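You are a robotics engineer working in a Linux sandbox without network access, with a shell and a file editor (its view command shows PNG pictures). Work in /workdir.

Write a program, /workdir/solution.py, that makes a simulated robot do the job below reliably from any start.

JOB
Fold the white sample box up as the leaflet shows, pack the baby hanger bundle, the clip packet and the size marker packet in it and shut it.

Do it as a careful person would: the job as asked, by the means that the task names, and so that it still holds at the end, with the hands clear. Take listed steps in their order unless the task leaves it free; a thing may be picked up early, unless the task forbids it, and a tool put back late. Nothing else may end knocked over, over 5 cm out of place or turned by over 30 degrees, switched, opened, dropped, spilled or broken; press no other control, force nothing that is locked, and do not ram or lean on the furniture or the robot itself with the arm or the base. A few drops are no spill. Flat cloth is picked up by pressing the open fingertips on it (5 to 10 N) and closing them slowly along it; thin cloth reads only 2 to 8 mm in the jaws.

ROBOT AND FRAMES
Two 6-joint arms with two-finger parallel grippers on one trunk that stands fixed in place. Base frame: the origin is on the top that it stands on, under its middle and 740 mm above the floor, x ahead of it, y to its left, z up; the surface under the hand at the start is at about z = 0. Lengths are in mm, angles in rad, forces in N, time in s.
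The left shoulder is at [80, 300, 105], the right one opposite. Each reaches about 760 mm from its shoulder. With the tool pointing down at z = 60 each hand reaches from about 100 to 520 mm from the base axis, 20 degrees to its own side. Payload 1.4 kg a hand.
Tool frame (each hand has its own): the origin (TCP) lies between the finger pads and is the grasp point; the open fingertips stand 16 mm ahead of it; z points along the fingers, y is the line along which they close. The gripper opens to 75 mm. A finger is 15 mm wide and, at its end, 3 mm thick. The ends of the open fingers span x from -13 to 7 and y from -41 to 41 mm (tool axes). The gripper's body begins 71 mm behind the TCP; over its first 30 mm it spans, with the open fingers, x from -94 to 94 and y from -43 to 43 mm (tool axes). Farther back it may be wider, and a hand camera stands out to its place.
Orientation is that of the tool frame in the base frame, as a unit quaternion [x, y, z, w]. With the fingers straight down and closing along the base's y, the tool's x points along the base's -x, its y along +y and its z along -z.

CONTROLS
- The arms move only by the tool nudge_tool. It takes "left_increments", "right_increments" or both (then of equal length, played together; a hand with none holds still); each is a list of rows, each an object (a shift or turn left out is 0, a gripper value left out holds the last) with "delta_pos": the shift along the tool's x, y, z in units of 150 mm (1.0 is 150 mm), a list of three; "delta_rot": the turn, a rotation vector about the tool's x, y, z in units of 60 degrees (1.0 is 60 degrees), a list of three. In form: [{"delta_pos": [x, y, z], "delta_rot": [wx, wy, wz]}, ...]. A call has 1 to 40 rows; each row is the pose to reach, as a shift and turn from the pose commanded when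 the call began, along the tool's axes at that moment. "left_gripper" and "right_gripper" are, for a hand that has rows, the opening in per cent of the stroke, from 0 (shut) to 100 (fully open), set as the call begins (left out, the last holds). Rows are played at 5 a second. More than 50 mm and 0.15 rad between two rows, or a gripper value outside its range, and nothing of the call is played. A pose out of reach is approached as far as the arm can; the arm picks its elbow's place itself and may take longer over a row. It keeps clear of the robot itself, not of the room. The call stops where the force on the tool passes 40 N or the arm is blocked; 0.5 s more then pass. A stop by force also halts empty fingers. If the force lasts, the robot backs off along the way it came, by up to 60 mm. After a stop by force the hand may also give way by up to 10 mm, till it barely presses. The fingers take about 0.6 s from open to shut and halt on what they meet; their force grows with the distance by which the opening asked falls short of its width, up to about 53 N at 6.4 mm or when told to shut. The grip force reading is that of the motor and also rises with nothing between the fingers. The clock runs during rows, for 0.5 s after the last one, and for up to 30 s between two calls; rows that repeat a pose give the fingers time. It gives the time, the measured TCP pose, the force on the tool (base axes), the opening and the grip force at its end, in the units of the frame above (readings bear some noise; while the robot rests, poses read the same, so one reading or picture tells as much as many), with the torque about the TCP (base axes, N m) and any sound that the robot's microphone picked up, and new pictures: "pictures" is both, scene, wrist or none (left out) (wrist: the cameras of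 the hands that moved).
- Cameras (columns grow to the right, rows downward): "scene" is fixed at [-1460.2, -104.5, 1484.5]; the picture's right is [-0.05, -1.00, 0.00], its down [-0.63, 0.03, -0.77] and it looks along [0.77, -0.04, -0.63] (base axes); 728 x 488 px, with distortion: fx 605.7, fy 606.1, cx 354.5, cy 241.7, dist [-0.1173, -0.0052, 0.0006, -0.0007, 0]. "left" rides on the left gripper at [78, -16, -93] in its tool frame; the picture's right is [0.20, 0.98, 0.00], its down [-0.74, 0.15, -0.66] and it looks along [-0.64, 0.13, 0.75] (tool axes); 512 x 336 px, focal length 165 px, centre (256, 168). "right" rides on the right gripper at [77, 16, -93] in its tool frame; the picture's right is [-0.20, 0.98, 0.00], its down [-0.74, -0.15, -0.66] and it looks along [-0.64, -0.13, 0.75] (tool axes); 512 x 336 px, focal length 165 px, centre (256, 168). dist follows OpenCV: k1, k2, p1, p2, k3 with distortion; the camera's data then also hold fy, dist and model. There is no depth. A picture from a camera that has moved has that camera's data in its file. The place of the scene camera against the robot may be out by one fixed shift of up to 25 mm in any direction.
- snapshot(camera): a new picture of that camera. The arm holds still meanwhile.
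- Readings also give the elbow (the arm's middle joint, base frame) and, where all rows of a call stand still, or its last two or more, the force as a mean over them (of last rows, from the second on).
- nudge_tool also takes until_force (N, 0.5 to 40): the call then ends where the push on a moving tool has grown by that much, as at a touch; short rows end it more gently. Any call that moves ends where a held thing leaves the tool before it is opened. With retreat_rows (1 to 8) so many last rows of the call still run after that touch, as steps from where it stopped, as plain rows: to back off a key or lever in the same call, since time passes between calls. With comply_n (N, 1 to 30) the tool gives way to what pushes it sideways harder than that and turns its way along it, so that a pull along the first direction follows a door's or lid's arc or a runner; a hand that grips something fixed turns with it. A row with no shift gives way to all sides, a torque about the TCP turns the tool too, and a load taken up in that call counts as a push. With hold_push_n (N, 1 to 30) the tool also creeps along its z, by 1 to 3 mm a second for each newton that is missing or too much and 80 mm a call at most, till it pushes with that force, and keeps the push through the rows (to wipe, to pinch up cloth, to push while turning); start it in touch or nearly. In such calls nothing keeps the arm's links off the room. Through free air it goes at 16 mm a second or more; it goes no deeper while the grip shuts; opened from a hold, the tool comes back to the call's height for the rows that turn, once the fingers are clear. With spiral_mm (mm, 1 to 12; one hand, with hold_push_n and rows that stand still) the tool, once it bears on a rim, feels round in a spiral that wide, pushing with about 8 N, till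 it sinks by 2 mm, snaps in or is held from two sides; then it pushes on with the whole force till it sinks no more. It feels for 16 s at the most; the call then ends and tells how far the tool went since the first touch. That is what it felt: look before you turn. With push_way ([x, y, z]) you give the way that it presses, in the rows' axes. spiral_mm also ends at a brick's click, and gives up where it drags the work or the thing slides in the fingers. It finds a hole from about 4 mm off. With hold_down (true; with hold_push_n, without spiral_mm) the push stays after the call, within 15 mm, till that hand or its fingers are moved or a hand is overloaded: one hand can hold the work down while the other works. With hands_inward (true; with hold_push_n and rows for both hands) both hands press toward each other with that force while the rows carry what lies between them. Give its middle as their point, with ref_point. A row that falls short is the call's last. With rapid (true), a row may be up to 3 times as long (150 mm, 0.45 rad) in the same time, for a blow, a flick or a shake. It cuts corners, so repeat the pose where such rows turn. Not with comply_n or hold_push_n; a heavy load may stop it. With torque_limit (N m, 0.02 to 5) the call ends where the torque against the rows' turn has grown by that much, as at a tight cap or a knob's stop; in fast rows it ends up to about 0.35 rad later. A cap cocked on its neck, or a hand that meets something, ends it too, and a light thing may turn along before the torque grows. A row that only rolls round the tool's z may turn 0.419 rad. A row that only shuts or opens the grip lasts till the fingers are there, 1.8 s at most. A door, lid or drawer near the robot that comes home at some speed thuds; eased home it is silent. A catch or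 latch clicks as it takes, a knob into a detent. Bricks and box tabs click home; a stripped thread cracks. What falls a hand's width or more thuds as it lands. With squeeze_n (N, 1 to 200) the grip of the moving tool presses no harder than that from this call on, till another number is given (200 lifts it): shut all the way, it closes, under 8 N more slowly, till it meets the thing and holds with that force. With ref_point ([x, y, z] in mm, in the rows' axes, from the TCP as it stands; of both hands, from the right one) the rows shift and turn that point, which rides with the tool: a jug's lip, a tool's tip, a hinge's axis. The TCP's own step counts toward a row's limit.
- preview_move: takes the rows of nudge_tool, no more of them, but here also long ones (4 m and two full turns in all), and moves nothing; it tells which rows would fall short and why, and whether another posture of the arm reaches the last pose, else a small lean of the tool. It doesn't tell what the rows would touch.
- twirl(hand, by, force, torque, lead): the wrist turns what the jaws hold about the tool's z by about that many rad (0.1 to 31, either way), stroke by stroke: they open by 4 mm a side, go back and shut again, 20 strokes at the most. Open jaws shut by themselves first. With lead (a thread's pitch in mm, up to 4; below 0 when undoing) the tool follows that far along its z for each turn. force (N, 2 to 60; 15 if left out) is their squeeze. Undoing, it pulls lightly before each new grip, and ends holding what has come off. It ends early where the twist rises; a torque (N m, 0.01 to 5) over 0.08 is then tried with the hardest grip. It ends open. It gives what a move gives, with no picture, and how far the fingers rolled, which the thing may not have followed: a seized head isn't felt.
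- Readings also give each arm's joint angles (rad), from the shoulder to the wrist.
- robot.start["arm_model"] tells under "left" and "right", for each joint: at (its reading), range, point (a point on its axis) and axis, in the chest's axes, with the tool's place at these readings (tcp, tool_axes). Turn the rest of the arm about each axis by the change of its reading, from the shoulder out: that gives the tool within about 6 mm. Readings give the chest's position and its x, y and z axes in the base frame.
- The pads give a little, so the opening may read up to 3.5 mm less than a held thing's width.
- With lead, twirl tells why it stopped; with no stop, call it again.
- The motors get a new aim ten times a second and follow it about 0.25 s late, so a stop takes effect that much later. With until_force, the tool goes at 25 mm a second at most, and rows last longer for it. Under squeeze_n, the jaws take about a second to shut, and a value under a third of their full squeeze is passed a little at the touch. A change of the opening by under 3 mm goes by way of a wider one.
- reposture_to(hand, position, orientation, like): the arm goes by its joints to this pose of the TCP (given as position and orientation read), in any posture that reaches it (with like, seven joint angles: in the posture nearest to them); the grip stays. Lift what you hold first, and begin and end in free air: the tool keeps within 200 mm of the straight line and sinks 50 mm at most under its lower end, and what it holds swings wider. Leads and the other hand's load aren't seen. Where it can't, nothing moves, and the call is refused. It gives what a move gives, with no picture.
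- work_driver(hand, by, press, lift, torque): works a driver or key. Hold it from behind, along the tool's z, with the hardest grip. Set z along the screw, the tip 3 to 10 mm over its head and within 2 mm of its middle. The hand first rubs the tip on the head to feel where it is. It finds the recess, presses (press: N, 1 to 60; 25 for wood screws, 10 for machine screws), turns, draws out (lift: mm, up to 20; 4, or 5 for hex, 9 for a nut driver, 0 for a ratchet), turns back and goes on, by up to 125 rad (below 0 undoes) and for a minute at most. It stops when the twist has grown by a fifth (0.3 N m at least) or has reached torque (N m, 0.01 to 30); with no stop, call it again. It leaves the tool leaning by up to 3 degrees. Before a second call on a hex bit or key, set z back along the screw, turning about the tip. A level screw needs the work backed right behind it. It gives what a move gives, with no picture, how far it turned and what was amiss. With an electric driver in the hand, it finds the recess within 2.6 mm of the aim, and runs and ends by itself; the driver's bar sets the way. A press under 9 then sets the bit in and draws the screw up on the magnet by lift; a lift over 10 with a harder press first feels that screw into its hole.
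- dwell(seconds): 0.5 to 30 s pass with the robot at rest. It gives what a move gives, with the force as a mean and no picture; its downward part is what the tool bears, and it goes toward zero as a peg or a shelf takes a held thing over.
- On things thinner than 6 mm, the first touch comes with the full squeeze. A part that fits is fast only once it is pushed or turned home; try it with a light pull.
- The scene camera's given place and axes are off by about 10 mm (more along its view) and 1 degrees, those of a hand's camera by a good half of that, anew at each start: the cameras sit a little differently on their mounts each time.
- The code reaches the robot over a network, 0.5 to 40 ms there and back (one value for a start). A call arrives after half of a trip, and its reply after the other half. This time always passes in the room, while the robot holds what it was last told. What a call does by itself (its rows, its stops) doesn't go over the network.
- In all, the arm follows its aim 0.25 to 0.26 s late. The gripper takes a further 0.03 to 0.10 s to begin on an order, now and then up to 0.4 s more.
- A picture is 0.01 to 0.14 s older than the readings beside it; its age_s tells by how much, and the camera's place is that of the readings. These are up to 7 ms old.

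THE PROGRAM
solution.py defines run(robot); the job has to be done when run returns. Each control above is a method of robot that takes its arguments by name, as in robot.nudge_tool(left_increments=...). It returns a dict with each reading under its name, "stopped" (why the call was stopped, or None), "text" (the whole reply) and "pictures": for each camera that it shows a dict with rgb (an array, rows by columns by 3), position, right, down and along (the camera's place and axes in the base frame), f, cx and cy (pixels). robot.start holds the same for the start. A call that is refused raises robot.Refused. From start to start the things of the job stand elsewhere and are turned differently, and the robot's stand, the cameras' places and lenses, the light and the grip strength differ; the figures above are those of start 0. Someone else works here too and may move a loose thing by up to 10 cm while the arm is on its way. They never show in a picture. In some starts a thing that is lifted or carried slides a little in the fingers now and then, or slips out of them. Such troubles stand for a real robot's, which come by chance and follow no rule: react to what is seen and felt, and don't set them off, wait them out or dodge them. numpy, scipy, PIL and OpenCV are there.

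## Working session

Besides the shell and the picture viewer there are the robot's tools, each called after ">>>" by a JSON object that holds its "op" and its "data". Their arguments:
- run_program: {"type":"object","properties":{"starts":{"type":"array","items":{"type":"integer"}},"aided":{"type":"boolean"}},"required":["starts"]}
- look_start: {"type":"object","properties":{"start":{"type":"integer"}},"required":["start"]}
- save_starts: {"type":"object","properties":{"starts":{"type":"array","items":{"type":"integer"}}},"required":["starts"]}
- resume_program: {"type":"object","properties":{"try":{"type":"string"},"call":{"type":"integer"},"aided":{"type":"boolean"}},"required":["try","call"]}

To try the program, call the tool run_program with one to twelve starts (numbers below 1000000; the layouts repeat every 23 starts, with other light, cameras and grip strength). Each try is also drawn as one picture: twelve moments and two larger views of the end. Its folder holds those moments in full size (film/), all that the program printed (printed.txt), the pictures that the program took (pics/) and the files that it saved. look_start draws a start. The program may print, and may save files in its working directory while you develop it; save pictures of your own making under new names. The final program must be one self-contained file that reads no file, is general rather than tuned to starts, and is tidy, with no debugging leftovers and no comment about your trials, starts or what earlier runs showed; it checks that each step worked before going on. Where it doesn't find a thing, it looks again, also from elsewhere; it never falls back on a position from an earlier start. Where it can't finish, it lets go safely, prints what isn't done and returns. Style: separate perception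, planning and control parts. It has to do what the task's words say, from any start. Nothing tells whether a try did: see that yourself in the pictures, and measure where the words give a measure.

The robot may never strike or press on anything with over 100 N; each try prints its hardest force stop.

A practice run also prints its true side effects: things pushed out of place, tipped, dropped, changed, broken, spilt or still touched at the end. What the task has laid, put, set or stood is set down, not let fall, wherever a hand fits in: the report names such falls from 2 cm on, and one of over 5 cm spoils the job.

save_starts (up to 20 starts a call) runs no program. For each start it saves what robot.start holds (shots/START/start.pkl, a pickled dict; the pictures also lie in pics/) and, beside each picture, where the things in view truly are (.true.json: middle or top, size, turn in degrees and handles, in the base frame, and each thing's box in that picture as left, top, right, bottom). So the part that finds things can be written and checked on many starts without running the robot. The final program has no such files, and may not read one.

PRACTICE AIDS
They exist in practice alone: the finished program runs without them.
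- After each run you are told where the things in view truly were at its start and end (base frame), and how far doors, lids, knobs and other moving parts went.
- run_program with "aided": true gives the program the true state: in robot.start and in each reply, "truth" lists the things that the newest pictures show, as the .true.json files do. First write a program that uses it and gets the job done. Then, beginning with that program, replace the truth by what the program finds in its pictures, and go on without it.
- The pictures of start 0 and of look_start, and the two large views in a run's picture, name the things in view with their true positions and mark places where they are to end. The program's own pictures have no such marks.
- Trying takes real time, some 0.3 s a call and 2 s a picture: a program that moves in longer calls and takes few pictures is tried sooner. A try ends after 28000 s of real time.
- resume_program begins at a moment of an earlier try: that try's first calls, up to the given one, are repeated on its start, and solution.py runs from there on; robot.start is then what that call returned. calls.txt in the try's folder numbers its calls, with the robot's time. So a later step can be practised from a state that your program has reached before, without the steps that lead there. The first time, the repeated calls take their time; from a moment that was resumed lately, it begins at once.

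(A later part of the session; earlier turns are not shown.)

```bash
cd /workdir && cat src/f_skills.py
```

```text
# ======================================================================================
# Control: what the hands do to the box and the things
# ======================================================================================

TOUCH = 4.0


class Hands:
    """Single actions. Each ends with the hand clear of the box, and notes what it expects to have done."""

    def __init__(self, rig, eyes):
        self.rig, self.eyes, self.world = rig, eyes, rig.world
        self.left, self.right = rig.arms['left'], rig.arms['right']

    def choose(self, choice):
        cost, option = choice.best(self.world)
        if cost >= 1000:
            raise Failure(f'the {choice.hand} hand cannot reach where it is needed')
        return option

    def approach(self, tool, opening):
        self.right.travel(tool, opening)
        self.eyes.glance('right')

    def expect(self, angles):
        self.world.box = self.world.box.folded(angles)

    def pinch(self, most=8.0, squeeze=FULL_SQUEEZE):
        """Shut the right hand on card."""
        self.right.stay(opening=0, squeeze=squeeze, hold=3 if squeeze == FULL_SQUEEZE else 5)
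        if self.right.opening > most:
            raise Failure('the jaws did not shut on the card')

    def back_off(self, arm):
        """Let go of whatever a hand holds or presses on, and draw it back."""
        if arm.pushing:
            arm.stay()
        if arm.tool[2, 3] < 110:
            arm.stay(opening=min(STROKE, arm.opening + 22), hold=2)
            ways = [shift(z=up) @ arm.aim @ shift(z=-back) for up, back in ((25, 45), (0, 50), (0, 30), (0, 10))]
            arm.move(next((way for way in ways if joint_margin(joints_for(arm.hand, way)) > 2), arm.aim), speed=70)

    def let_go(self):
        """After a trouble: draw the hands back as far as they will go. A fingertip on the flat lid may stay."""
        for arm in (self.right, self.left):
            if arm is self.right or arm.opening > 2 or arm.tool[2, 3] > 30:
                with contextlib.suppress(Failure):
                    self.back_off(arm)

    def lift_off(self, arm):
        if arm.pushing:
            arm.stay()
        if arm.tool[2, 3] < 40:
            arm.move(shift(z=35) @ arm.aim)

    def rest(self, arm):
        if travel_cost(rest_posture(arm.hand), arm.goal) > 0.05:
            self.lift_off(arm)
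            arm.travel(rest_posture(arm.hand), STROKE)

    def pin(self):
        """The left hand presses on the flat lid and stays there."""
        arm, box = self.left, self.world.box
        if not arm.pushing:
            spot, pitch = self.choose(pin_choice(box))
            tool = reaching('left', apply(box.place, (*spot, CARD)), pitch)
            if gap(tool, arm.tool)[0] > 20:
                self.lift_off(arm)
                arm.travel(shift(z=30) @ tool, 0)
                arm.move(shift(z=-8) @ tool, speed=35)
            arm.move(tool, push=(-PIN_FORCE * Z, FINGERTIP), hold=1)

    def persist(self, action, *arguments, **options):
        """Go on with a move of the right hand that is stopped only because card snaps or slides along its fingers."""
        pinned = self.left.pushing
        for _ in range(3):
            try:
                return action(*arguments, **options)
            except Stopped:
                if pinned:
                    self.pin()
        return action(*arguments, **options)

    def level(self, style, crease, tilt, opening):
        """Tilt the pressing hand till both fingertips bear, or the outer one would miss a flat edge. Gives the tilt."""
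        arm, last = self.right, 0.0
        for _ in range(6):
            arm.move(style.stroking(crease, tilt, opening), push=style.pressing(PRESS, opening), hold=1)
            force, moment = crease[:3, :3].T @ arm.force, 1000 * crease[:3, :3].T @ arm.moment
            balance = (moment[0] - FINGERTIP[2] * force[1]) / max(force[2], 5.0) / (opening / 2 + 1.5)
            if -0.7 < balance < 0.55 or last * balance < 0:
                break
            tilt, last = tilt + 0.7 * np.sign(balance), balance
        return tilt

    def roll_up(self, style, crease, length, now, top):
        """One fingertip presses by a crease, the other takes the panel's edge, and the hand rolls inward.
        Tells whether the edge stayed on the finger."""
        arm, span, flat = self.right, length * cosd(now), now < 15
        opening, tilt = min(STROKE, span + 12 + min(now, 8)), -2.7 * flat
        push, held = style.pressing(PRESS, span), False
        arm.stay(opening=opening)
        arm.land(style.stroking(crease, tilt, opening), crease[:3, 1])
        with contextlib.suppress(Stopped):
            if flat:
                tilt = self.level(style, crease, tilt, opening)
            else:
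                arm.stay(push=push)
            self.persist(arm.move, style.stroking(crease, tilt, span + (2 if flat else -8)), opening=0, squeeze=17,
                         push=push, hold=5)
            if flat and arm.opening > span - 14:
                tilt = min(top, 25)
                arm.move([style.stroking(crease, angle, span + 2) for angle in (2, 8, tilt)], spin=25, push=push)
            held = arm.opening > (span - 14 if flat else 1)
            while held and tilt < (top if arm.opening > 12 else 38):
                tilt = min(top if arm.opening > 12 else 38, tilt + 20)
                arm.move(style.stroking(crease, tilt, arm.opening + 2, -1), spin=25, push=push)
                held = arm.opening > 1
            self.rig.wait(2 if held else 0.5)
            if held and arm.opening < 12:
                tilt = -3
                arm.move(style.stroking(crease, tilt, 3), spin=25, push=(-TOUCH * Z, FINGERTIP))
            arm.stay(push=style.pressing(TOUCH, arm.opening))
        arm.move(style.tool(crease, -3, 9, tilt, STROKE), opening=STROKE, speed=70, hold=1)
        arm.move([style.tool(crease, -5, 25, 0.7 * tilt, STROKE), style.tool(crease, -3, 25 if top < 30 else length + 20, 0, STROKE)])
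        return held

    def stroke(self, name, top=58):
        """Lift a lying panel further. A short stroke first raises the edge of flat card, so that it can be taken well."""
        box, length = unrolled(self.world.box, name), PANELS[name].length
        style, crease, now = self.choose(stroke_choice(box, name)), box.crease(name), box.angles[name]
        self.approach(style.tool(crease, -3, 22 + length * sind(now), 0, STROKE), STROKE)
        if now < 8:
            any(self.roll_up(style, crease, length, 0, 27) for _ in range(2))
        self.roll_up(style, crease, length, max(now, 8), top)
        self.world.box = box.folded({name: 35 if now < 15 else max(now + 5, 58)})

    def take_panel(self, style, name, radius):
        """Grip a raised panel with the fingers in line with it. Gives the angle at which it is then held."""
        box, length = self.world.box, PANELS[name].length
        now, crease = box.angles[name], box.crease(name)
        angle = max(now, min(now + 22, 72))
        self.approach(style.holding(crease, angle, length + 24), 34 + 2 * length * sind(angle - now) / 1.5)
        self.right.move(style.holding(crease, angle, radius), speed=60)
        self.pinch()
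        return angle

    def leave_panel(self, style, name, angle):
        self.expect({name: angle})
        self.right.stay(opening=24, hold=1)
        self.right.move(style.holding(self.world.box.crease(name), angle, PANELS[name].length + 28))

    def bend_side(self, name):
        """Fold a raised side far over, so that it stands upright when it has sprung back."""
        arm, crease = self.right, self.world.box.crease(name)
        style = self.choose(side_choice(self.world.box, name))
        first = self.take_panel(style, name, SIDE_GRIP)
        over = SIDE_OVER + (6 if first > 76 else 0)
        arm.move([style.holding(crease, first + share * (over - first), SIDE_GRIP, 4 * share)
                  for share in np.linspace(0.2, 1, 5)], push=(-3 * Z, FINGERTIP), hold=1)
        self.rig.wait(8)
        arm.move([style.holding(crease, angle, SIDE_GRIP) for angle in np.linspace(over, 86, 4)[1:]])
        self.leave_panel(style, name, 86)

    def bend_wing(self, name):
        arm, crease = self.right, self.world.box.crease(name)
        style = self.choose(wing_choice(self.world.box, name))
        first = self.take_panel(style, name, WING_GRIP)
        arm.move([style.holding(crease, angle, WING_GRIP) for angle in np.linspace(first, 90 + WING_TILT, 5)[1:]],
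                 spin=25, push=(-3 * Z, FINGERTIP))
        arm.move(wing_pressed(style, crease), opening=WING_OPENING, speed=25, push=(-9 * Z, FINGERTIP), hold=3)
        self.rig.wait(6)
        arm.move([style.holding(crease, angle, WING_GRIP) for angle in (135, 115, 95)])
        self.leave_panel(style, name, 91)

    def bend_ear(self, name):
        arm, box = self.right, self.world.box
        way, now = self.choose(ear_choice(box, name)), box.angles[name]
        first, final = now + way.askew, way.end == EAR_OVER
        self.approach(way.tool(box, name, now, -14, way.askew), 40 + way.askew)
        arm.move(way.tool(box, name, now, 30, way.askew), speed=60)
        arm.move(way.tool(box, name, first), opening=0, hold=3)
        arm.move([way.tool(box, name, angle) for angle in np.linspace(first, way.end + 2, 8)[1:]], hold=1)
        if final:
            self.rig.wait(4)
        rest = max(ear_rest(way.end), first)
        arm.move([way.tool(box, name, angle) for angle in np.linspace(way.end, rest, 4)[1:]])
        arm.stay(opening=20, hold=1)
        arm.move(way.tool(box, name, rest, -16))
        self.expect({name: rest})

    def break_front(self):
        """Bend the front wall's crease for the first time, as in a stroke."""
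        arm, box = self.right, self.world.box
        style, crease, inward = self.choose(break_choice(box)), box.crease('front wall'), box.place[:3, 1]
        self.approach(style.tool(crease, behind_inner_wall(box), 72, 0, STROKE), STROKE)
        arm.move(style.tool(crease, behind_inner_wall(box), 20, 0, STROKE), speed=60)
        arm.move(style.tool(crease, 5, 10, 0, STROKE), speed=60, push=(1.5 * inward, FINGERTIP))
        arm.move(style.tool(crease, -7, 1.5, 0, STROKE), speed=40, push=(2 * inward - 2 * Z, FINGERTIP))
        push = style.pressing(PRESS + 1, 63)
        arm.stay(push=push)
        self.persist(arm.move, style.stroking(crease, 0, 63), opening=0, squeeze=16, push=push, hold=6)
        with contextlib.suppress(Stopped):
            for tilt, hold in ((19, 0), (31, 0), (42, 12)):
                if arm.opening > 48:
                    arm.move(style.stroking(crease, tilt, arm.opening + 2), spin=25, push=push, hold=hold)
            if arm.opening > 48:
                arm.move(style.stroking(crease, 20, arm.opening + 2), push=style.pressing(8, 63))
            arm.stay(push=style.pressing(2, 63))
        arm.move(style.tool(crease, -3, 6, 18, STROKE), opening=STROKE, hold=2)
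        arm.move([style.tool(crease, 8, 14, 10, STROKE), style.tool(crease, 22, 95, 5, STROKE)])
        self.expect({'front wall': 20})

    def raise_front(self):
        """Stand the front wall up against the ears by its inner wall."""
        arm, box = self.right, self.world.box
        style, steps, force = self.choose(front_choice(box)), front_raising(box), np.zeros(3)
        self.approach(holding_front(style, box, *steps[0], 66), 60)
        arm.move(holding_front(style, box, *steps[0]), speed=60)
        self.pinch()
        for step in steps[1:]:
            force = arm.follow(holding_front(style, box, *step), force, 6, speed=50, spin=25)
        arm.stay(push=(force, FINGERTIP))
        self.rig.wait(6)
        arm.move([holding_front(style, box, 68, 126), holding_front(style, box, 48, 112)], speed=50)
        arm.stay(opening=24, hold=1)
        arm.move(holding_front(style, box, 48, 112, 72))
        self.expect({'front wall': 47, 'wall top': 8, 'inner wall': 56})

    def roll_inner_wall(self):
        """Push the inner wall over the ears, squeeze the double wall and press on it till the tabs click home."""
        arm, box = self.right, self.world.box
        style, crease, force = self.choose(roll_choice(box)), box.crease('front wall'), np.zeros(3)
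        first, *tools = rolling_tools(style, box)
        self.approach(first, ROLL_OPENING)
        for tool in tools:
            force = self.persist(arm.follow, tool, force, 14, style.inner(ROLL_OPENING), speed=50, hold=1)
        for width, height, tilt in ((31, 48, -4), (26, 41, -3), (21, 35, -2), (16, 30, -1), (10, 27, 0)):
            force = self.persist(arm.follow, style.tool(crease, 1.5 - width, height, tilt, width), force, 16,
                                 style.inner(width), speed=25, opening=width if width > 10 else 0, hold=2)
        clicks = self.rig.clicks
        for _ in range(3 if apply(arm.tool, FINGERTIP)[2] < 42 and arm.opening < 24 else 0):
            arm.stay(opening=24, hold=1)
            arm.move([straddling(style, box, 24, 25, 0.2), straddling(style, box, 24, 27, 1)], speed=60)
            self.persist(arm.move, straddling(style, box, 10, 25, 1), opening=0, squeeze=10, hold=8)
            self.persist(arm.move, straddling(style, box, 10, 18, 1), hold=1)
            for push, hold in ((18, 3), (26, 3), (32, 18)):
                self.persist(arm.stay, push=(-push * Z, PALM), hold=hold)
            self.persist(arm.stay, opening=10.2, squeeze=10, push=(-32 * Z, PALM), hold=6)
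            self.persist(arm.move, shift(z=9) @ arm.aim, hold=1)
            if self.rig.clicks >= clicks + 2:
                break
        arm.stay(opening=40, hold=2)
        arm.move(shift(z=65) @ arm.aim)
        latched = {name: 89.5 for name in FRONT + FRONT_EARS + SIDES}
        self.expect(latched if self.rig.clicks > clicks else {'front wall': 55, 'wall top': 25, 'inner wall': 75})

    def take_wall(self, style, name):
        box = self.world.box
        self.approach(wall_tool(style, box, name, 84), 36 + max(0.0, 72 - box.angles[name]))
        self.right.move(wall_tool(style, box, name), speed=60)
        self.pinch(*((16, 25) if name == 'front wall' else ()))

    def leave_wall(self, style, name):
        self.right.stay(opening=28, hold=1)
        self.right.move(wall_tool(style, self.world.box, name, 86))

    def slide(self, goal):
        """Slide the box by one of its sides toward a place, as far as one grip will take it."""
        box = self.world.box
        self.rest(self.left)
        name, style, route = plan_carry(self.world, box, box_route(self.world, box, goal))
        self.take_wall(style, name)
        self.right.move([wall_tool(style, box.moved(place), name) for place in route], speed=70, spin=20, hold=1)
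        self.world.box = box.moved(route[-1])
        self.leave_wall(style, name)

    def tip(self):
        """Bend the back wall's crease by tipping the box up on it."""
        arm, box = self.right, self.world.box
        style, angles = self.choose(tip_choice(box)), np.linspace(0, TIP_ANGLE, 7)
        self.take_wall(style, 'front wall')
        tools = [wall_tool(style, box.tipped(angle), 'front wall') for angle in angles]
        arm.move(tools[1:], speed=70, push=(-4 * Z, FINGERTIP))
        self.rig.wait(6)
        arm.move(tools[-2::-1], speed=70, hold=1)
        self.expect({'back wall': 32})
        self.leave_wall(style, 'front wall')

    def push_lid(self):
        """The left hand swings the lid over while the right one holds the box, and stays on it."""
        box, force = self.world.box, np.zeros(3)
        style, way = self.choose(anchor_choice(box)), self.choose(lid_choice(box))
        self.take_wall(style, 'front wall')
        self.left.travel(way.tool(box, box.swing, 24), 0)
        for swing in (*lid_swings(box), (SWING_FREE + SWING_OVER) / 2, SWING_OVER):
            normal = box.swung(swing).panel('tuck')[:3, 2]
            force = self.left.follow(way.tool(box, swing), normal * (force @ normal), 5, ways=(normal,), speed=90, hold=1)
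            self.world.box = box.swung(swing)
            if swing == SWING_FREE:
                self.right.stay(opening=30, hold=1)
                self.right.move(anchor_tools(style, box)[1:])

    def tuck_in(self):
        """The right hand takes the lid over, bends the tuck between its fingers and lowers it into the box."""
        arm, box = self.right, self.world.box
        style, forward = self.choose(corner_choice(box)), -box.place[:3, 1]
        push = (0.6 * forward - 1.3 * Z, FINGERTIP)
        self.approach(*corner_grip(style, box, 18, 22))
        arm.move(corner_grip(style, box, 18, -8)[0], speed=50, push=push)
        self.left.move(shift(*30 * Z - 20 * forward) @ self.left.aim, speed=70)
        self.left.move(shift(*10 * Z - 70 * forward) @ self.left.aim)
        box = box.swung(SWING_BEND)
        arm.move(corner_grip(style, box, 18)[0], speed=50, spin=20, push=push, hold=1)
        for angle in np.linspace(box.angles['tuck'], TUCK_BENT, 4):
            box = box.folded({'tuck': angle})
            tool, opening = corner_grip(style, box)
            arm.move(tool, speed=40, spin=20, opening=opening, push=push, hold=1)
        for swing in (160, SWING_IN):
            arm.move(corner_grip(style, box.swung(swing))[0], speed=40, spin=20, push=push, hold=1)
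        self.world.box = box.swung(SWING_IN)

    def hover(self, arm, name, targets, dislikes):
        """Go above a thing and look at it, till the hand stands right for it. Gives the grip and the target."""
        world = self.world
        for _ in range(4):
            before = world.items[name]
            style, index = self.choose(transfer_choice(world, arm.hand, name, before, targets, dislikes))
            arm.travel(item_tool(style, name, before, HOVER), item_opening(name))
            self.eyes.check(arm.hand, name)
            if np.all(np.less(gap(before, world.items[name]), (14, 12))):
                return style, targets[index]
        raise Failure(f'the {name} does not stay where it is seen')

    def transfer(self, arm, name, targets, dislikes=None):
        """Pick a thing up and set it down at one of the targets."""
        world, item = self.world, ITEMS[name]
        style, target = self.hover(arm, name, targets, dislikes)
        start = world.items[name]
        arm.move([item_tool(style, name, start, 35), item_tool(style, name, start)], speed=70, hold=1)
        arm.stay(opening=0, squeeze=25, hold=6)

        def check_hold():
            if not item.width / 2 - 1.5 < arm.opening < item.width + 12:
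                raise Failure(f'the {name} is not in the hand')

        check_hold()
        arm.move(item_tool(style, name, start, HOVER), speed=90)
        check_hold()
        load = apply(inverse(item_tool(style, name, np.eye(4))), outline_points(item.shape, 40.0) * (1, 1, 0))
        arm.travel(item_tool(style, name, target, HOVER), load=load)
        check_hold()
        world.items[name] = target
        arm.move(item_tool(style, name, target), speed=60, hold=1)
        arm.stay(opening=arm.opening + 13, hold=2)
        arm.move(item_tool(style, name, target, HOVER), speed=90)
        arm.stay(opening=STROKE, hold=1)
        self.eyes.check(arm.hand, name)

    def drag(self, arm, name):
        """Draw a thing nearer that lies too far off to be gripped."""
        world = self.world
        self.eyes.inspect(arm.hand, name)
        way, *slant = self.choose(drag_choice(world, arm.hand, name))
        top = apply(world.items[name], (0, ITEMS[name].grip_y, ITEM_HEIGHT))
        arm.travel(reaching(arm.hand, top + 45 * Z, *slant), 0)
        arm.move(reaching(arm.hand, top, *slant), speed=50, push=(-2 * Z, FINGERTIP))
        arm.move([reaching(arm.hand, top + share * way, *slant) for share in (0.5, 1)], speed=60,
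                 push=(1.5 * unit(way) - 4 * Z, FINGERTIP))
        arm.move(reaching(arm.hand, top + way + 55 * Z, *slant))
        world.items[name] = shift(*way) @ world.items[name]
        self.eyes.inspect(arm.hand, name)
```

```bash
cd /workdir && cat src/g_job.py; cat exp/dev.py; cat dev.sh lg.sh; cat exp/y1.py; cat v/h.py
```

```text
# ======================================================================================
# The job
# ======================================================================================

FRONT_PLACE = work_place(497, -85, 47)
BACK_PLACE = work_place(520, -65, 50)
WING_PLACE = work_place(700, -85, 50)
TUCK_PLACE = work_place(600, -45, 30)
PACKING_PLACE = work_place(570, -40, 30)
CLOSING_PLACE = work_place(390, -15, 33)
PARKING_PLACE = work_place(130, 160, 0)


class Job:
    def __init__(self, rig):
        self.rig, self.world = rig, rig.world
        self.eyes = Eyes(rig)
        self.hands = Hands(rig, self.eyes)

    def steps(self):
        return [('find the box and the things', self.find_all), ('make room for the box', self.make_room),
                ('fold the sides up', self.fold_sides), ('crease the inner wall', self.crease_inner_wall),
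                ('fold the front ears in', self.fold_front_ears), ('fold the front wall up', self.fold_front_wall),
                ('roll the inner wall over', self.lock_front), ('fold the back ears in', self.fold_back_ears),
                ('fold the wings', self.fold_wings), ('fold the tuck', self.fold_tuck),
                ('fold the back wall up', self.fold_back_wall), ('pack the things', self.pack),
                ('shut the lid', self.shut)]

    def angle(self, name):
        return unrolled(self.world.box, name).angles[name]

    def until(self, done, action, check, tries):
        """Repeat an action, and a look at what it did, till a condition holds."""
        for _ in range(tries):
            if done():
                return
            try:
                action()
            except Failure as trouble:
                print(f'trying again, as {trouble}')
                self.hands.let_go()
            check()
        if not done():
            raise Failure(f'{tries} tries did not do it')

    def fold(self, name, least, action, tries, watch=()):
        """Repeat an action till a crease is seen to be folded by an angle."""
        spans = dict.fromkeys(watch, 20) | {name: 60}
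        self.until(lambda: self.angle(name) >= least, action, lambda: self.eyes.look(spans), tries)

    def bring(self, wanted, actions):
        """Slide the box to where some actions are in reach."""
        world = self.world
        goal = choose_place(world, world.box, wanted, actions)
        self.until(lambda: np.all(np.less(gap(world.box.place, goal), (16, 5))), lambda: self.hands.slide(goal),
                   self.eyes.look, 8)

    def find_all(self):
        self.eyes.survey()
        for name in ITEMS:
            if not self.eyes.spot(name, self.eyes.surveyed):
                self.eyes.search(name)

    def footprints(self):
        """The box as it lies and at the places where it will lie next, each with a margin."""
        box, later = self.world.box, dict.fromkeys(SIDES + FRONT, 90.0)
        if box.angles['back wall'] > 10:
            return [(box.folded({'back wall': 0.0}), 15.0)]
        if box.angles['front wall'] < 45:
            return [(box, 15.0), (Box(FRONT_PLACE), 35.0)]
        return [(box, 15.0), (Box(WING_PLACE, later), 50.0), (Box(TUCK_PLACE, later), 40.0)]

    def move_item(self, name, targets):
        """One move that brings a thing to one of the targets, or else nearer to the right hand."""
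        world, arms = self.world, self.rig.arms
        start = world.items[name]
        if targets and transfer_choice(world, 'right', name, start, targets).best(world, alone=True)[0] < 2 * POOR:
            self.hands.rest(arms['left'])
            return self.hands.transfer(arms['right'], name, targets)
        sights = [card_sight(view, world.errors) for view in self.eyes.surveyed if view.hand]
        spots = parking_places(world, sights, name, self.footprints(), PARKING_PLACE)
        costs = {hand: transfer_choice(world, hand, name, start, spots).best(world, alone=True)[0] for hand in HANDS}
        hand = min(HANDS, key=lambda each: min(costs[each], 2 * POOR) + np.linalg.norm(start[:3, 3] - ARM_BASE[each]) / 50)
        self.hands.rest(arms[other_hand(hand)])
        if costs[hand] < 2 * POOR:
            return self.hands.transfer(arms[hand], name, spots)
        return self.hands.drag(arms[hand], name)

    def make_room(self, fetch=False):
        """Park the things that lie in the box's way; with fetch also those that the box would cut off."""
        def clear(name):
            points = self.world.item_points(name)
            beyond_box = apply(inverse(self.world.box.place), points)[:, 1].max() < -100
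            return not (fetch and beyond_box) and all(box_distance(points, box).min() > margin - 10
                                                      for box, margin in self.footprints())

        for name in ITEMS:
            self.until(lambda: clear(name), lambda: self.move_item(name, []), lambda: None, 6)
        self.hands.rest(self.hands.left)

    def lift(self, name, least):
        self.fold(name, least, lambda: self.hands.stroke(name), 6)

    def fold_sides(self):
        """Lift the sides that are in reach, so that the box can be slid by them to where the rest is in reach."""
        costs = {name: lifting_cost(self.world, self.world.box, name) for name in SIDES}
        self.lift(min(SIDES, key=costs.get), 48)
        self.bring(FRONT_PLACE, sides_choices)
        for name in sorted(SIDES, key=self.angle):
            self.lift(name, 48)
        for name in SIDES:
            self.fold(name, 84, lambda: self.hands.bend_side(name), 3)

    def crease_inner_wall(self):
        def stroke():
            self.bring(FRONT_PLACE, front_choices)
            self.hands.stroke('inner wall')

        self.fold('inner wall', 55, stroke, 7)

    def pinned(self, action, *arguments):
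        self.hands.pin()
        action(*arguments)

    def fold_ears(self, names):
        for name in names[::-1]:
            self.fold(name, 79, lambda: self.pinned(self.hands.bend_ear, name), 5)

    def fold_front_ears(self):
        self.eyes.look(dict.fromkeys(FRONT_EARS, 30))
        self.fold_ears(FRONT_EARS)

    def fold_front_wall(self):
        self.fold('front wall', 12, lambda: self.pinned(self.hands.break_front), 3, ['inner wall'])
        self.fold('front wall', 38, lambda: self.pinned(self.hands.raise_front), 3, ['inner wall'])

    def lock_front(self):
        self.fold('front wall', 82, lambda: self.pinned(self.hands.roll_inner_wall), 4)

    def fold_back_ears(self):
        self.eyes.look(dict.fromkeys(BACK_EARS, 30))
        self.bring(BACK_PLACE, lambda box: ears_choices(box, BACK_EARS) + [pin_choice(box)])
        self.fold_ears(BACK_EARS)
        self.hands.rest(self.hands.left)

    def fold_wings(self):
        self.make_room(fetch=True)
        self.bring(WING_PLACE, lambda box: [choice(box, name) for name in WINGS for choice in (stroke_choice, wing_choice)])
        for name in WINGS[::-1]:
            self.lift(name, 46)
            self.fold(name, 86, lambda: self.hands.bend_wing(name), 3)

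    def fold_tuck(self):
        self.bring(TUCK_PLACE, lambda box: [stroke_choice(box, 'tuck')])
        self.lift('tuck', 55)

    def fold_back_wall(self):
        self.bring(PACKING_PLACE, lambda box: [tip_choice(box)])
        self.fold('back wall', 22, self.hands.tip, 3)

    def packed(self, name):
        points = apply(inverse(self.world.box.place), self.world.item_points(name))
        return np.all(np.abs(points[:, :2]) < (110, 88))

    def pack(self):
        for name in ITEMS:
            self.until(lambda: self.packed(name),
                       lambda: self.move_item(name, [self.world.box.place @ shift(z=CARD) @ place for place in PACKED[name]]),
                       lambda: None, 7)

    def shut(self):
        pass


def run(robot):
    job = Job(Rig(robot, World()))
    steps = job.steps()
    for index, (_, step) in enumerate(steps):
        try:
            step()
        except Failure as trouble:
            print(f'Gave up, as {trouble}. Not done: {", ".join(what for what, _ in steps[index:])}.')
            break


# ---------------- development wrapper ----------------
import pickle,os,sys,time,traceback,glob
np.set_printoptions(suppress=True,precision=1,linewidth=220)
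CFG=dict(first=0,last=99,resume=None)
def I(v): return '['+' '.join(str(int(round(x))) for x in v)+']'
def NM(t): return t['name'].replace('white sample box','').replace('lid flap','tuck').strip() or 'box'
def AB(n): return ''.join(w[0] for w in n.split())
def UV(T): p=apply(turn(Z,43),T[:3,3]);return '(%.0f %.0f %.0f)'%(p[0],p[1],yaw_of(T))
class D: G=np.eye(4);n=0;th={};clock=0;log=[];shown={};job=None;brief=[];lines=open('full.txt','w')
def say(*a,brief=False):
    t=' '.join(map(str,a));D.lines.write(f'{D.n} {t}\n');D.lines.flush()
    if brief: D.brief.append(f'{D.n} {t}'[:200])
_print=print
def print(*a): say(*a,brief=True)
class Proxy:
    def __init__(s,r): s.r=r;s.start=r.start;s.Refused=r.Refused;s.note(r.start)
    def note(s,r):
        if r.get('truth'): D.th=D.th|{NM(t):t for t in r['truth']}
        D.clock=r.get('clock',D.clock)
    def __getattr__(s,k):
        def f(**a):
            r=getattr(s.r,k)(**a);D.n+=1;s.note(r)
            for l in r['text'].split('\n'):
                if 'heard' in l or 'short by' in l: say('  !!',l[:170],brief='click' not in l)
            return r
        return f
def true_box():
    b=D.th.get('box')
    return b and Box(D.G@flat_pose(*b['centre'][:2],b['yaw']),{n:t['now'] for n,t in D.th.items() if 'now' in t and n in PANELS})
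def true_place(n): t=D.th.get(n);return t and D.G@flat_pose(*t['centre'][:2],t['yaw'])
def tell(tag,a):
    tb=true_box() or a.rig.world.box
    if not tb: return
    Bi=inverse(tb.place);R=Bi[:3,:3];T=a.tool
    ch={n:v for n,v in tb.angles.items() if abs(v-D.shown.get(n,0))>1.0};D.shown.update(ch)
    bs=UV(tb.place)+(f" t{D.th['box']['tilt']}" if D.th.get('box',{}).get('tilt') else '')
    say(f"  {a.hand[0]}:{tag} tip{I(apply(Bi@T,FINGERTIP))} e{I(R@(T[:3,3]-a.aim[:3,3]))}{gap(T,a.aim)[1]:.0f}d F{I(R@a.force)} g{a.opening:.1f}",bs if bs!=D.shown.get('bs') else '',*[f'{AB(n)}={v:.0f}' for n,v in ch.items()]);D.shown['bs']=bs
def patch(cls,name):
    def deco(f):
        old=getattr(cls,name);setattr(cls,name,lambda *a,**k:f(old,*a,**k))
    return deco
@patch(Rig,'send')
def _(old,s,rows,**o):
    fr=[f for f in traceback.extract_stack() if f.name not in('<lambda>','_','play','move','stay','follow','send','nudge','persist')][-1]
    try: old(s,rows,**o)
    finally:
        for h in rows: tell(f'{fr.name}:{fr.lineno}',s.arms[h])
@patch(Rig,'view')
def _(old,s,camera):
    v=old(s,camera);v.n=D.n;w=s.world
    rec=dict(n=D.n,camera=camera,picture=D.pic|{'rgb':cv2.imencode('.png',v.rgb)[1]},screens=v.screens,joints=v.joints,opening=s.arms[camera].opening if v.hand else 0,th=D.th)
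    os.makedirs('views',exist_ok=True);pickle.dump(rec,open(f'views/{D.n:04d}.pkl','wb'));return v
@patch(View,'__init__')
def _(old,s,picture,*a,**k): D.pic=dict(picture);old(s,picture,*a,**k)
def state(w): return dict(box=w.box and (w.box.place,w.box.angles),leaflet=w.leaflet,items=dict(w.items),errors=dict(w.errors))
def box_error(b):
    t=true_box()
    if not t: return '',False
    d=inverse(t.place)@b.place;e={n:b.angles[n]-t.angles[n] for n in CREASES}
    bad=np.hypot(*d[:2,3])>5 or abs(yaw_of(d))>2 or max(abs(v) for n,v in e.items() if n not in('wall top','inner wall'))>10 or abs(e['wall top']+e['inner wall'])>12
    return 'err(%.1f %.1f %.1f) '%(d[0,3],d[1,3],yaw_of(d))+' '.join(f'{AB(n)}{t.angles[n]:.0f}{v:+.0f}' for n,v in e.items() if abs(v)>2.5),bad
@patch(Eyes,'read')
def _(old,s,views,spans):
    t=time.process_time();st=state(s.world);f=old(s,views,spans);D.fit=f
    D.log.append(dict(kind='read',views=[v.n for v in views],spans=spans,world=st,th=D.th));pickle.dump(D.log,open('log.pkl','wb'))
    say('   read',[v.n for v in views],'agree %.2f/%.0f'%(f.agreement(),f.weights.sum()),'doubt',*['%s%.1f'%(AB(n) if n!='yaw' else 'w',v) for n,v in f.doubt.items() if n in spans or n in('x','y','yaw')],box_error(f.box)[0],'cpu%.1f'%(time.process_time()-t));return f
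@patch(Eyes,'look')
def _(old,s,*a,**k):
    old(s,*a,**k);txt,bad=box_error(s.world.box)
    if bad: say('BAD look',txt,brief=True)
@patch(Eyes,'glance')
def _(old,s,hand):
    D.log.append(dict(kind='glance',views=[D.n+2],spans={},world=state(s.world),th=D.th));old(s,hand)
def item_error(w,name):
    t=true_place(name)
    if t is None or name not in w.items: return ''
    d=inverse(t)@w.items[name];return 'err(%.1f %.1f %.1f)'%(d[0,3],d[1,3],wrap(2*yaw_of(d))/2 if ITEMS[name].solid else yaw_of(d))
@patch(Eyes,'check')
def _(old,s,hand,name):
    D.log.append(dict(kind='check',views=[D.n+2],name=name,world=state(s.world),th=D.th));old(s,hand,name);say('   check',name,UV(s.world.items[name]),item_error(s.world,name))
@patch(Eyes,'spot')
def _(old,s,name,views,*a):
    D.log.append(dict(kind='spot',views=[v.n for v in views],name=name,world=state(s.world),th=D.th))
    r=old(s,name,views,*a);say('   spot',name,r,UV(s.world.items[name]) if r else '',item_error(s.world,name));return r
@patch(Eyes,'calibrate')
def _(old,s,hand):
    w=s.world;r=old(s,hand);say(' calibrated',hand,w.errors[hand],box_error(w.box)[0])
    if hand=='right' and true_box(): D.G=w.box.place@inverse(true_box().place)
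_fl=find_leaflet
def find_leaflet(*a):
    r=_fl(*a);t=true_place('leaflet')
    if t is not None:
        say(' leaflet',UV(r),UV(t))
        if gap(r,t)[0]>25 or gap(r,t)[1]>6:
            say('BAD leaflet',UV(r),UV(t),brief=True)
    return r
@patch(Choice,'best')
def _(old,s,*a,**k):
    r=old(s,*a,**k)
    if len(a)==1 and not k: say('   choice %.1f'%r[0],r[1])
    return r
for _n in [n for n in vars(Hands) if n[0]!='_' and n not in('choose','approach','expect','pinch','take_panel','leave_panel','take_wall','leave_wall','hover','persist','lift_off','let_go','roll_up','level')]:
    @patch(Hands,_n)
    def _(old,s,*a,**k):
        checkpoint(old.__name__);say(' >',old.__name__,*[x if isinstance(x,(str,int,float)) else UV(x) if getattr(x,'shape',0)==(4,4) else getattr(x,'hand','') for x in a]);return old(s,*a,**k)
def checkpoint(tag):
    j=D.job;os.makedirs('ck',exist_ok=True)
    pickle.dump(dict(n=D.n,step=D.step,tag=tag,world=state(j.world),th=D.th,clicks=j.rig.clicks,G=D.G,home=D.home,surveyed=[v.n for v in j.eyes.surveyed],arms={h:{k:v for k,v in vars(a).items() if k!='rig'} for h,a in j.rig.arms.items()}),open(f'ck/{D.n:04d}.pkl','wb'))
def load_view(folder,n):
    r=pickle.load(open(f'{folder}/views/{n:04d}.pkl','rb'));v=View(r['picture']|{'rgb':cv2.imdecode(r['picture']['rgb'],1)},r['screens'],r['camera'] if r['camera'] in HANDS else None,r['joints'],r['opening']);v.n=n;return v
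def set_state(w,st): w.box=st['box'] and Box(*st['box']);w.leaflet=st['leaflet'];w.items=dict(st['items']);w.errors=dict(st['errors'])
def run(robot):
    t0=time.time();D.step=0;D.home=os.getcwd();ck=None
    resumed=robot.start['clock']>1
    if CFG['resume'] and resumed: ck=pickle.load(open('/workdir/runs/%s/ck/%04d.pkl'%CFG['resume'],'rb'));D.n=ck['n'];D.th=ck['th']
    job=D.job=Job(Rig(Proxy(robot),World()))
    if ck:
        set_state(job.world,ck['world']);D.step=ck['step'];D.G=ck['G'];D.home=ck['home'];job.eyes.surveyed=[load_view(D.home,n) for n in ck['surveyed']]
        for h,a in job.rig.arms.items():
            for k in('goal','lead','give','command','trim'): setattr(a,k,ck['arms'][h][k])
        job.rig.wait(.5)
    try:
        if 'experiment' in globals() and resumed: experiment(job)
        else:
            if ck and job.world.box: job.eyes.look()
            for D.step,(what,step) in list(enumerate(job.steps()))[max(D.step,CFG['first']):(CFG.get('rlast',99) if resumed else CFG['last'])+1]:
                checkpoint('step');say('==',D.step,what,'t%.0f'%D.clock);step()
            D.step+=1
        checkpoint('end');say('END',brief=True)
    except Exception as e:
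        say('FAIL step',D.step,repr(e),[(f.name,f.lineno) for f in traceback.extract_tb(e.__traceback__) if f.name not in('_','<lambda>')][1:],brief=True);say(traceback.format_exc())
    pickle.dump(D.log,open('log.pkl','wb'))
    import resource
    say('sim %.0f real %.0f cpu %.0f mem %.0f'%(D.clock,time.time()-t0,time.process_time(),resource.getrusage(0).ru_maxrss/1024),brief=True)
    _print('\n'.join(D.brief[-8:]))
#!/bin/sh
# usage: dev.sh "python statements for CFG" [experiment file]
cd /workdir; cat src/[a-g]_*.py exp/dev.py $2 > solution.py; echo "CFG.update($1)" >> solution.py; python3 -m py_compile solution.py
#!/bin/sh
# usage: lg.sh run from to
awk -v a=$2 -v b=$3 '$1>=a&&$1<=b' /workdir/runs/$1/full.txt | grep -v ' read \|travel\|back_off\|> pin' | sed 's/ (the readings.*//; s/; the commanded pose.*//; s/Style(along=/S(/; s/lean=//; s/flip=//' | cut -c1-${4:-140}
def experiment(job):
    w,rig,H=job.world,job.rig,job.hands
    rig.recover_commands(['right']);D.th={k:v for k,v in D.th.items() if k=='leaflet'}
    rig.take(rig.robot.snapshot(camera='scene'));H.right.stay(opening=30,hold=2);H.right.move(shift(z=55)@H.right.aim)
    for c in('scene','right','left'): rig.robot.snapshot(camera=c)
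    say({n:t['now'] for n,t in D.th.items() if 'now' in t},[(n,UV(true_place(n))) for n in ITEMS if n in D.th])
    w.box=true_box().folded({n:v for n,v in (dict.fromkeys(SIDES+FRONT+FRONT_EARS+WINGS+BACK_EARS,88)|{'tuck':58}).items() if n not in D.th})
    w.items={n:true_place(n) for n in ITEMS if n in D.th}
    job.eyes.look({'back wall':20,'tuck':20});job.bring(CLOSING_PLACE,closing_choices)
    checkpoint('a');H.push_lid();job.eyes.look({'back wall':20,'lid':30,'tuck':15});checkpoint('b');H.tuck_in();rig.view('scene');rig.view('right')
import os;os.chdir('/workdir/v');import sys;sys.path.insert(0,'/workdir/v');sys.path.insert(0,'/workdir')
from solution import *
import solution as S;print=S._print
def CK(folder,n=None):
    folder=folder if '/' in folder else '/workdir/runs/'+folder
    f=sorted(glob.glob(folder+'/ck/*'));f=[x for x in f if n is None or int(x[-8:-4])<=n][-1]
    ck=pickle.load(open(f,'rb'));w=World();set_state(w,ck['world']);D.th=ck['th'];D.G=ck['G']
    for h,a in ck['arms'].items(): w.bodies[h]=standing_spheres(h,a['read']+joint_errors(h,a['read'],w.errors[h]),a['opening'])
    return w,ck
def why(c,w,n=3):
    q=joints_for(c.hand,c.tools);m=joint_margin(q);K=c.key_costs(w)
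    for i in np.argsort(K.sum(1)+c.dislikes-1e-3*m.min(1))[:n]:
        print(c.options[i],'cost',K[i],'margin',m[i].round());k=m[i].argmin();print('    q',np.degrees(q[i,k]).round(),'clear',[int(w.clearance(c.hand,q[i,k],key.opening,key.box,key.touched)) for k,key in enumerate(c.keys) if m[i,k]>-80],'own',self_clearance(c.hand,q[i]).round())
def overlay(v,w,boxes,scale=2,names=None):
    im=cv2.resize(v.rgb[...,::-1].copy(),None,fx=scale,fy=scale,interpolation=cv2.INTER_CUBIC);C=v.camera(w.errors)
    for b,col in zip(boxes,((0,0,255),(0,255,0),(255,0,0))):
        e=Edges(v,C,b.frames(),w.leaflet)
        for p,o in zip(e.pixels,e.outline): cv2.circle(im,tuple(((p+.5)*scale).astype(int)),2 if o else 1,col,-1)
    cv2.putText(im,str(v.n),(5,20),0,.7,(0,255,255),2);return im
def sheet(ims,name='/workdir/v/o.png',cols=2):
    ims=ims+[np.zeros_like(ims[0])]*(-len(ims)%cols);cv2.imwrite(name,np.vstack([np.hstack(ims[i:i+cols]) for i in range(0,len(ims),cols)]))
```

```bash
cd /workdir; ./lg.sh 059_start12 100 215 150
```

```text
100   r:roll_up:2162 tip[-89 -3 78] e[-1 -2 -2]1d F[1 1 -3] g74.8 
108 BAD look err(0.2 1.3 0.5) ls6+68
108  > slide (497 -85 47)
108  > rest left
112   r:take_wall:2298 tip[-121 2 35] e[-1 2 0]0d F[-2 0 2] g35.5 
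113   r:pinch:2067 tip[-121 1 34] e[-1 1 0]0d F[-1 0 2] g0.0 
114   r:slide:2311 tip[-144 -24 34] e[0 1 0]0d F[3 4 -1] g0.0 
115   r:leave_wall:2302 tip[-144 -24 34] e[0 1 0]0d F[2 5 -1] g28.0 
116   r:leave_wall:2303 tip[-158 -27 84] e[0 -3 -1]1d F[1 -1 -2] g28.0 
121 BAD look err(1.1 0.5 0.5) ls6+60 lfe0-10
121  > slide (497 -85 47)
121  > rest left
125   r:take_wall:2298 tip[-121 -1 34] e[-1 -1 0]0d F[-2 0 2] g41.9 
126   r:pinch:2067 tip[-121 -1 33] e[0 -1 -1]0d F[-1 0 2] g0.0 
127   r:slide:2311 tip[-145 -28 35] e[0 -3 1]1d F[3 3 0] g0.0 
128   r:leave_wall:2302 tip[-145 -28 35] e[0 -3 1]1d F[3 4 -1] g27.5 
129   r:leave_wall:2303 tip[-160 -26 83] e[0 -3 0]1d F[1 -1 -2] g27.5 
134 BAD look err(1.0 0.6 0.5) ls6+53 lfe0-9
134  > slide (497 -85 47)
134  > rest left
138   r:take_wall:2298 tip[-120 1 35] e[1 1 1]0d F[-2 0 3] g50.0 
139   r:pinch:2067 tip[-120 -1 34] e[1 0 0]0d F[-1 0 2] g0.0 
140   r:slide:2311 tip[-144 -26 35] e[0 -1 1]1d F[3 4 -1] g0.0 
141   r:leave_wall:2302 tip[-145 -25 35] e[0 -1 1]0d F[1 3 -1] g27.9 
142   r:leave_wall:2303 tip[-159 -25 83] e[2 -1 -1]1d F[1 -1 -2] g27.9 
150 BAD look err(0.9 0.9 0.6) ls6+54 lfe0-9
150  > slide (497 -85 47)
150  > rest left
154   r:take_wall:2298 tip[-122 2 34] e[-1 3 0]1d F[-2 0 2] g48.1 
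155   r:pinch:2067 tip[-122 1 33] e[-1 1 -1]0d F[-2 1 2] g0.2 
156   r:slide:2311 tip[-146 -26 33] e[-1 -1 -1]0d F[2 4 0] g0.2 
157   r:leave_wall:2302 tip[-146 -26 33] e[-1 -1 -1]0d F[2 3 -1] g27.7 
158   r:leave_wall:2303 tip[-162 -25 82] e[-1 -2 -1]0d F[1 -1 -3] g27.7 
166 BAD look err(0.7 1.1 0.6) ls6+60 lfe0-9 lbe0-4
166  > slide (497 -85 47)
166  > rest left
170   r:take_wall:2298 tip[-122 1 34] e[-1 1 0]0d F[-1 -1 2] g42.2 
171   r:pinch:2067 tip[-123 0 33] e[-1 0 -1]0d F[-1 1 2] g0.0 
172   r:slide:2311 tip[-146 -27 33] e[-1 -2 -1]1d F[2 3 -1] g0.0 
173   r:leave_wall:2302 tip[-146 -27 33] e[-1 -2 -1]1d F[3 4 -1] g28.0 
174   r:leave_wall:2303 tip[-161 -27 82] e[0 -3 -1]1d F[0 0 -3] g28.0 
179 BAD look err(1.0 0.3 0.5) ls6+60 lfe0-11 lbe0-3
179  > slide (497 -85 47)
179  > rest left
183   r:take_wall:2298 tip[-122 0 35] e[-1 1 1]0d F[-2 0 2] g41.9 
184   r:pinch:2067 tip[-121 -1 33] e[0 0 -1]0d F[-1 -1 1] g0.1 
185   r:slide:2311 tip[-144 -26 34] e[1 -1 0]1d F[4 4 -1] g0.1 
186   r:leave_wall:2302 tip[-144 -26 34] e[1 -1 0]0d F[3 4 0] g27.8 
187   r:leave_wall:2303 tip[-159 -26 83] e[2 -3 0]0d F[1 0 -2] g27.8 
192 BAD look err(1.0 0.4 0.5) ls6+53 lfe0-9
192  > slide (497 -85 47)
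192  > rest left
196   r:take_wall:2298 tip[-121 2 34] e[0 3 0]0d F[-1 0 3] g48.9 
197   r:pinch:2067 tip[-121 0 33] e[0 1 -1]0d F[-1 -1 2] g0.0 
198   r:slide:2311 tip[-144 -25 34] e[1 0 0]1d F[3 4 -1] g0.0 
199   r:leave_wall:2302 tip[-144 -24 34] e[1 0 0]0d F[2 4 -1] g28.1 
200   r:leave_wall:2303 tip[-161 -24 82] e[0 0 -2]1d F[1 -1 -3] g28.1 
205 BAD look err(1.0 0.4 0.5) ls6+63 lfe0-11
205  > slide (497 -85 47)
205  > rest left
209   r:take_wall:2298 tip[-121 0 35] e[0 1 1]0d F[-2 1 1] g40.0 
210   r:pinch:2067 tip[-121 -1 33] e[0 0 -1]0d F[-2 0 2] g0.0 
211   r:slide:2311 tip[-144 -26 35] e[1 -1 1]1d F[3 5 -2] g0.0 
212   r:leave_wall:2302 tip[-144 -26 34] e[0 -1 0]0d F[2 4 -2] g28.0 
213   r:leave_wall:2303 tip[-160 -28 83] e[1 -4 0]1d F[2 0 -2] g28.0 
```

```bash
cd /workdir && awk '$1>=60&&$1<=109' runs/059_start12/full.txt | cut -c1-170; echo; awk '$1>=60&&$1<=109' runs/058_start12/full.txt | grep -v travel| cut -c1-150 | head -40
```

```text
62   l:travel:1857 tip[4 205 179] e[-1 0 -8]2d F[-3 -5 2] g75.2 
65   l:travel:1857 tip[84 250 146] e[2 0 -3]1d F[-1 -1 2] g75.2 
68   l:travel:1857 tip[108 123 131] e[-2 0 4]1d F[4 5 -1] g75.2 
71   l:travel:1857 tip[72 319 160] e[-1 1 0]1d F[5 2 -4] g75.2 
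73  calibrated left [ 0.4  0.3  0.3  0.9 -0.8  0.2  0.6  0.4 -0.5  1.  -0.9 12.3 -0.1 -0.5  0.  13.2  1.6 -2.3] err(-0.1 0.1 0.1) 
74   l:travel:1857 tip[527 403 124] e[2 1 1]1d F[4 -3 3] g75.2 
74  leaflet (516 297 -34) (518 295 -34)
74    spot baby hanger bundle True (89 226 50) err(0.6 1.1 1.5)
74    spot clip packet True (18 447 -21) err(-2.5 -0.3 -0.1)
74    spot size marker packet True (774 -32 42) err(1.1 1.8 0.9)
74 == 1 make room for the box t132
74  > rest left
74 == 2 fold the sides up t132
74    choice 0.4 Style(along=0, lean=0, flip=1)
74    choice 0.5 Style(along=0, lean=0, flip=0)
74  > stroke left side
74    choice 0.4 Style(along=0, lean=0, flip=1)
75   r:travel:1857 tip[-147 1 24] e[-1 2 1]0d F[0 -3 0] g74.9 
78   r:roll_up:2139 tip[-147 0 24] e[-1 0 0]0d F[-1 -2 0] g70.0 
79   r:land:1866 tip[-144 0 2] e[0 0 3]0d F[3 -1 9] g69.7 
80   r:level:2125 tip[-145 0 2] e[-1 0 0]1d F[4 0 16] g69.6 
81   r:level:2125 tip[-144 0 1] e[0 0 0]0d F[-1 0 17] g69.7 
82   r:roll_up:2146 tip[-140 0 2] e[-2 0 0]0d F[-3 1 17] g61.2 (455 -7 53)
83   r:roll_up:2150 tip[-137 0 14] e[-1 -1 -2]0d F[-3 0 19] g53.4 (455 -6 53) ls=7
84   r:roll_up:2154 tip[-130 0 12] e[3 -2 -4]1d F[1 1 15] g39.5 (456 -8 53) ls=6
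86   r:roll_up:2159 tip[-113 2 4] e[-10 -3 1]3d F[-1 -5 8] g0.0 (460 -14 53)
87   r:roll_up:2160 tip[-114 1 4] e[-10 -3 1]3d F[-1 -4 7] g0.0 (459 -13 53)
88   r:roll_up:2161 tip[-90 1 9] e[2 2 0]1d F[1 1 -3] g75.2 (458 -60 53)
89   r:roll_up:2162 tip[-92 -2 27] e[0 -1 1]1d F[-1 0 -3] g75.2 
90   r:roll_up:2139 tip[-93 -1 28] e[-1 0 1]0d F[-1 0 -3] g75.2 
91   r:land:1866 tip[-91 -2 5] e[1 -1 6]1d F[3 -3 12] g74.8  ls=0
92   r:level:2125 tip[-93 -2 4] e[0 -1 3]1d F[5 0 18] g74.5 
93   r:level:2125 tip[-93 -2 4] e[-1 -1 2]2d F[4 0 15] g74.5 (459 -61 53)
94   r:level:2125 tip[-92 -1 3] e[-1 -1 1]1d F[4 0 15] g74.6 (460 -61 53)
95   r:roll_up:2146 tip[-88 -2 3] e[-4 -2 1]2d F[1 1 16] g58.3  ls=2
96   r:roll_up:2150 tip[-72 -2 9] e[7 -2 -7]2d F[-1 2 18] g28.8 (460 -62 53) ls=6
98   r:roll_up:2160 tip[-64 -3 6] e[10 -3 -10]2d F[0 1 -1] g0.1 (462 -68 52)
99   r:roll_up:2161 tip[-85 -2 26] e[-1 -1 -1]1d F[1 1 -2] g74.8 (460 -65 52)
100   r:roll_up:2162 tip[-89 -3 78] e[-1 -2 -2]1d F[1 1 -3] g74.8 
102    read [102] agree 0.19/88 doubt x1.9 y2.1 w0.5 ls2.4 err(25.9 -30.4 19.3) ls6-6 cpu1.0
103   r:travel:1857 tip[-49 -15 82] e[0 -1 0]1d F[-1 -4 3] g74.8 
105    read [102, 105] agree 0.54/215 doubt x0.9 y1.0 w0.2 ls1.1 err(-0.1 1.9 0.3) ls6+72 cpu0.3
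106   r:travel:1857 tip[-74 -13 92] e[0 1 -3]1d F[-3 2 -1] g74.8 
108    read [102, 105, 108] agree 0.58/313 doubt x0.6 y0.7 w0.1 ls0.6 err(0.2 1.3 0.5) ls6+68 cpu0.4
108 BAD look err(0.2 1.3 0.5) ls6+68
108  > slide (497 -85 47)
108  > rest left
109   r:travel:1857 tip[-135 1 83] e[0 1 1]1d F[3 4 -2] g35.5 

73  calibrated left [ 0.4  0.3  0.2  0.9 -0.8  0.2  0.6  0.4 -0.6  1.2 -0.7 12.  -0.  -0.6  0.  14.   1.8 -2.5] err(-0.1 0.1 0.1) 
74  leaflet (516 297 -34) (519 295 -34)
74    spot baby hanger bundle True (89 227 50) err(1.9 1.4 0.9)
74    spot clip packet True (18 449 -20) err(-2.4 0.4 1.3)
74    spot size marker packet True (769 -32 42) err(1.2 -3.3 1.0)
74 == 1 make room for the box t135
74  > rest left
74 == 2 fold the sides up t135
74    choice 0.3 Style(along=0, lean=0, flip=1)
74    choice 0.4 Style(along=0, lean=0, flip=0)
74  > stroke left side 60
74    choice 0.3 Style(along=0, lean=0, flip=1)
78   r:lift_edge:2013 tip[-146 3 2] e[-2 3 1]1d F[1 -1 8] g69.8 
79   r:lift_edge:2016 tip[-147 3 1] e[-3 3 0]1d F[0 -1 24] g69.8 
80   r:lift_edge:2016 tip[-147 3 1] e[-3 3 0]2d F[3 0 24] g69.8 
81   r:lift_edge:2023 tip[-141 4 2] e[0 0 0]0d F[-1 0 3] g60.0 (456 -10 53)
81 trying again, as a move was stopped in row 5 (right hand): the force on the tool passed its limit at 40 N (the readings are from after the stop); t
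81  > back_off right
82   r:back_off:1967 tip[-145 3 2] e[-1 0 1]0d F[0 1 0] g75.0 (454 -7 53)
83   r:back_off:1969 tip[-147 -1 70] e[-1 -3 -2]1d F[1 0 -3] g75.0 
83  > back_off left
85    read [85] agree 0.96/91 doubt x0.9 y1.2 w0.2 ls1.8 err(-0.6 0.5 0.1)  cpu0.2
88    read [85, 88] agree 0.95/236 doubt x0.6 y0.7 w0.1 ls0.8 err(0.2 -0.9 0.4)  cpu0.2
88  > stroke left side 60
88    choice 0.3 Style(along=0, lean=0, flip=1)
92   r:lift_edge:2013 tip[-147 2 2] e[-3 3 1]1d F[0 -1 7] g69.9 
93   r:lift_edge:2016 tip[-148 2 1] e[-4 4 0]1d F[1 -2 23] g70.0 
94   r:lift_edge:2023 tip[-143 3 2] e[0 0 0]0d F[0 0 4] g60.6 (455 -7 53)
94 trying again, as a move was stopped in row 4 (right hand): the force on the tool passed its limit at 40 N (the readings are from after the stop); t
94  > back_off right
95   r:back_off:1967 tip[-146 2 2] e[-1 0 1]0d F[0 0 1] g75.1 (454 -5 53)
96   r:back_off:1969 tip[-148 0 72] e[-1 -2 0]1d F[1 1 -2] g75.1 
96  > back_off left
98    read [98] agree 0.96/91 doubt x0.9 y1.2 w0.2 ls1.8 err(-1.1 1.2 0.3)  cpu0.2
101    read [98, 101] agree 0.97/189 doubt x0.6 y0.7 w0.1 ls0.6 err(-0.5 1.5 0.5)  cpu0.3
101  > stroke left side 60
101    choice 0.3 Style(along=0, lean=0, flip=1)
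105   r:lift_edge:2013 tip[-147 2 2] e[-3 2 1]1d F[1 1 7] g69.9 
106   r:lift_edge:2016 tip[-149 3 1] e[-4 2 0]2d F[0 -2 23] g69.9 
107   r:lift_edge:2016 tip[-149 3 1] e[-4 2 0]2d F[0 -2 23] g69.9 
```

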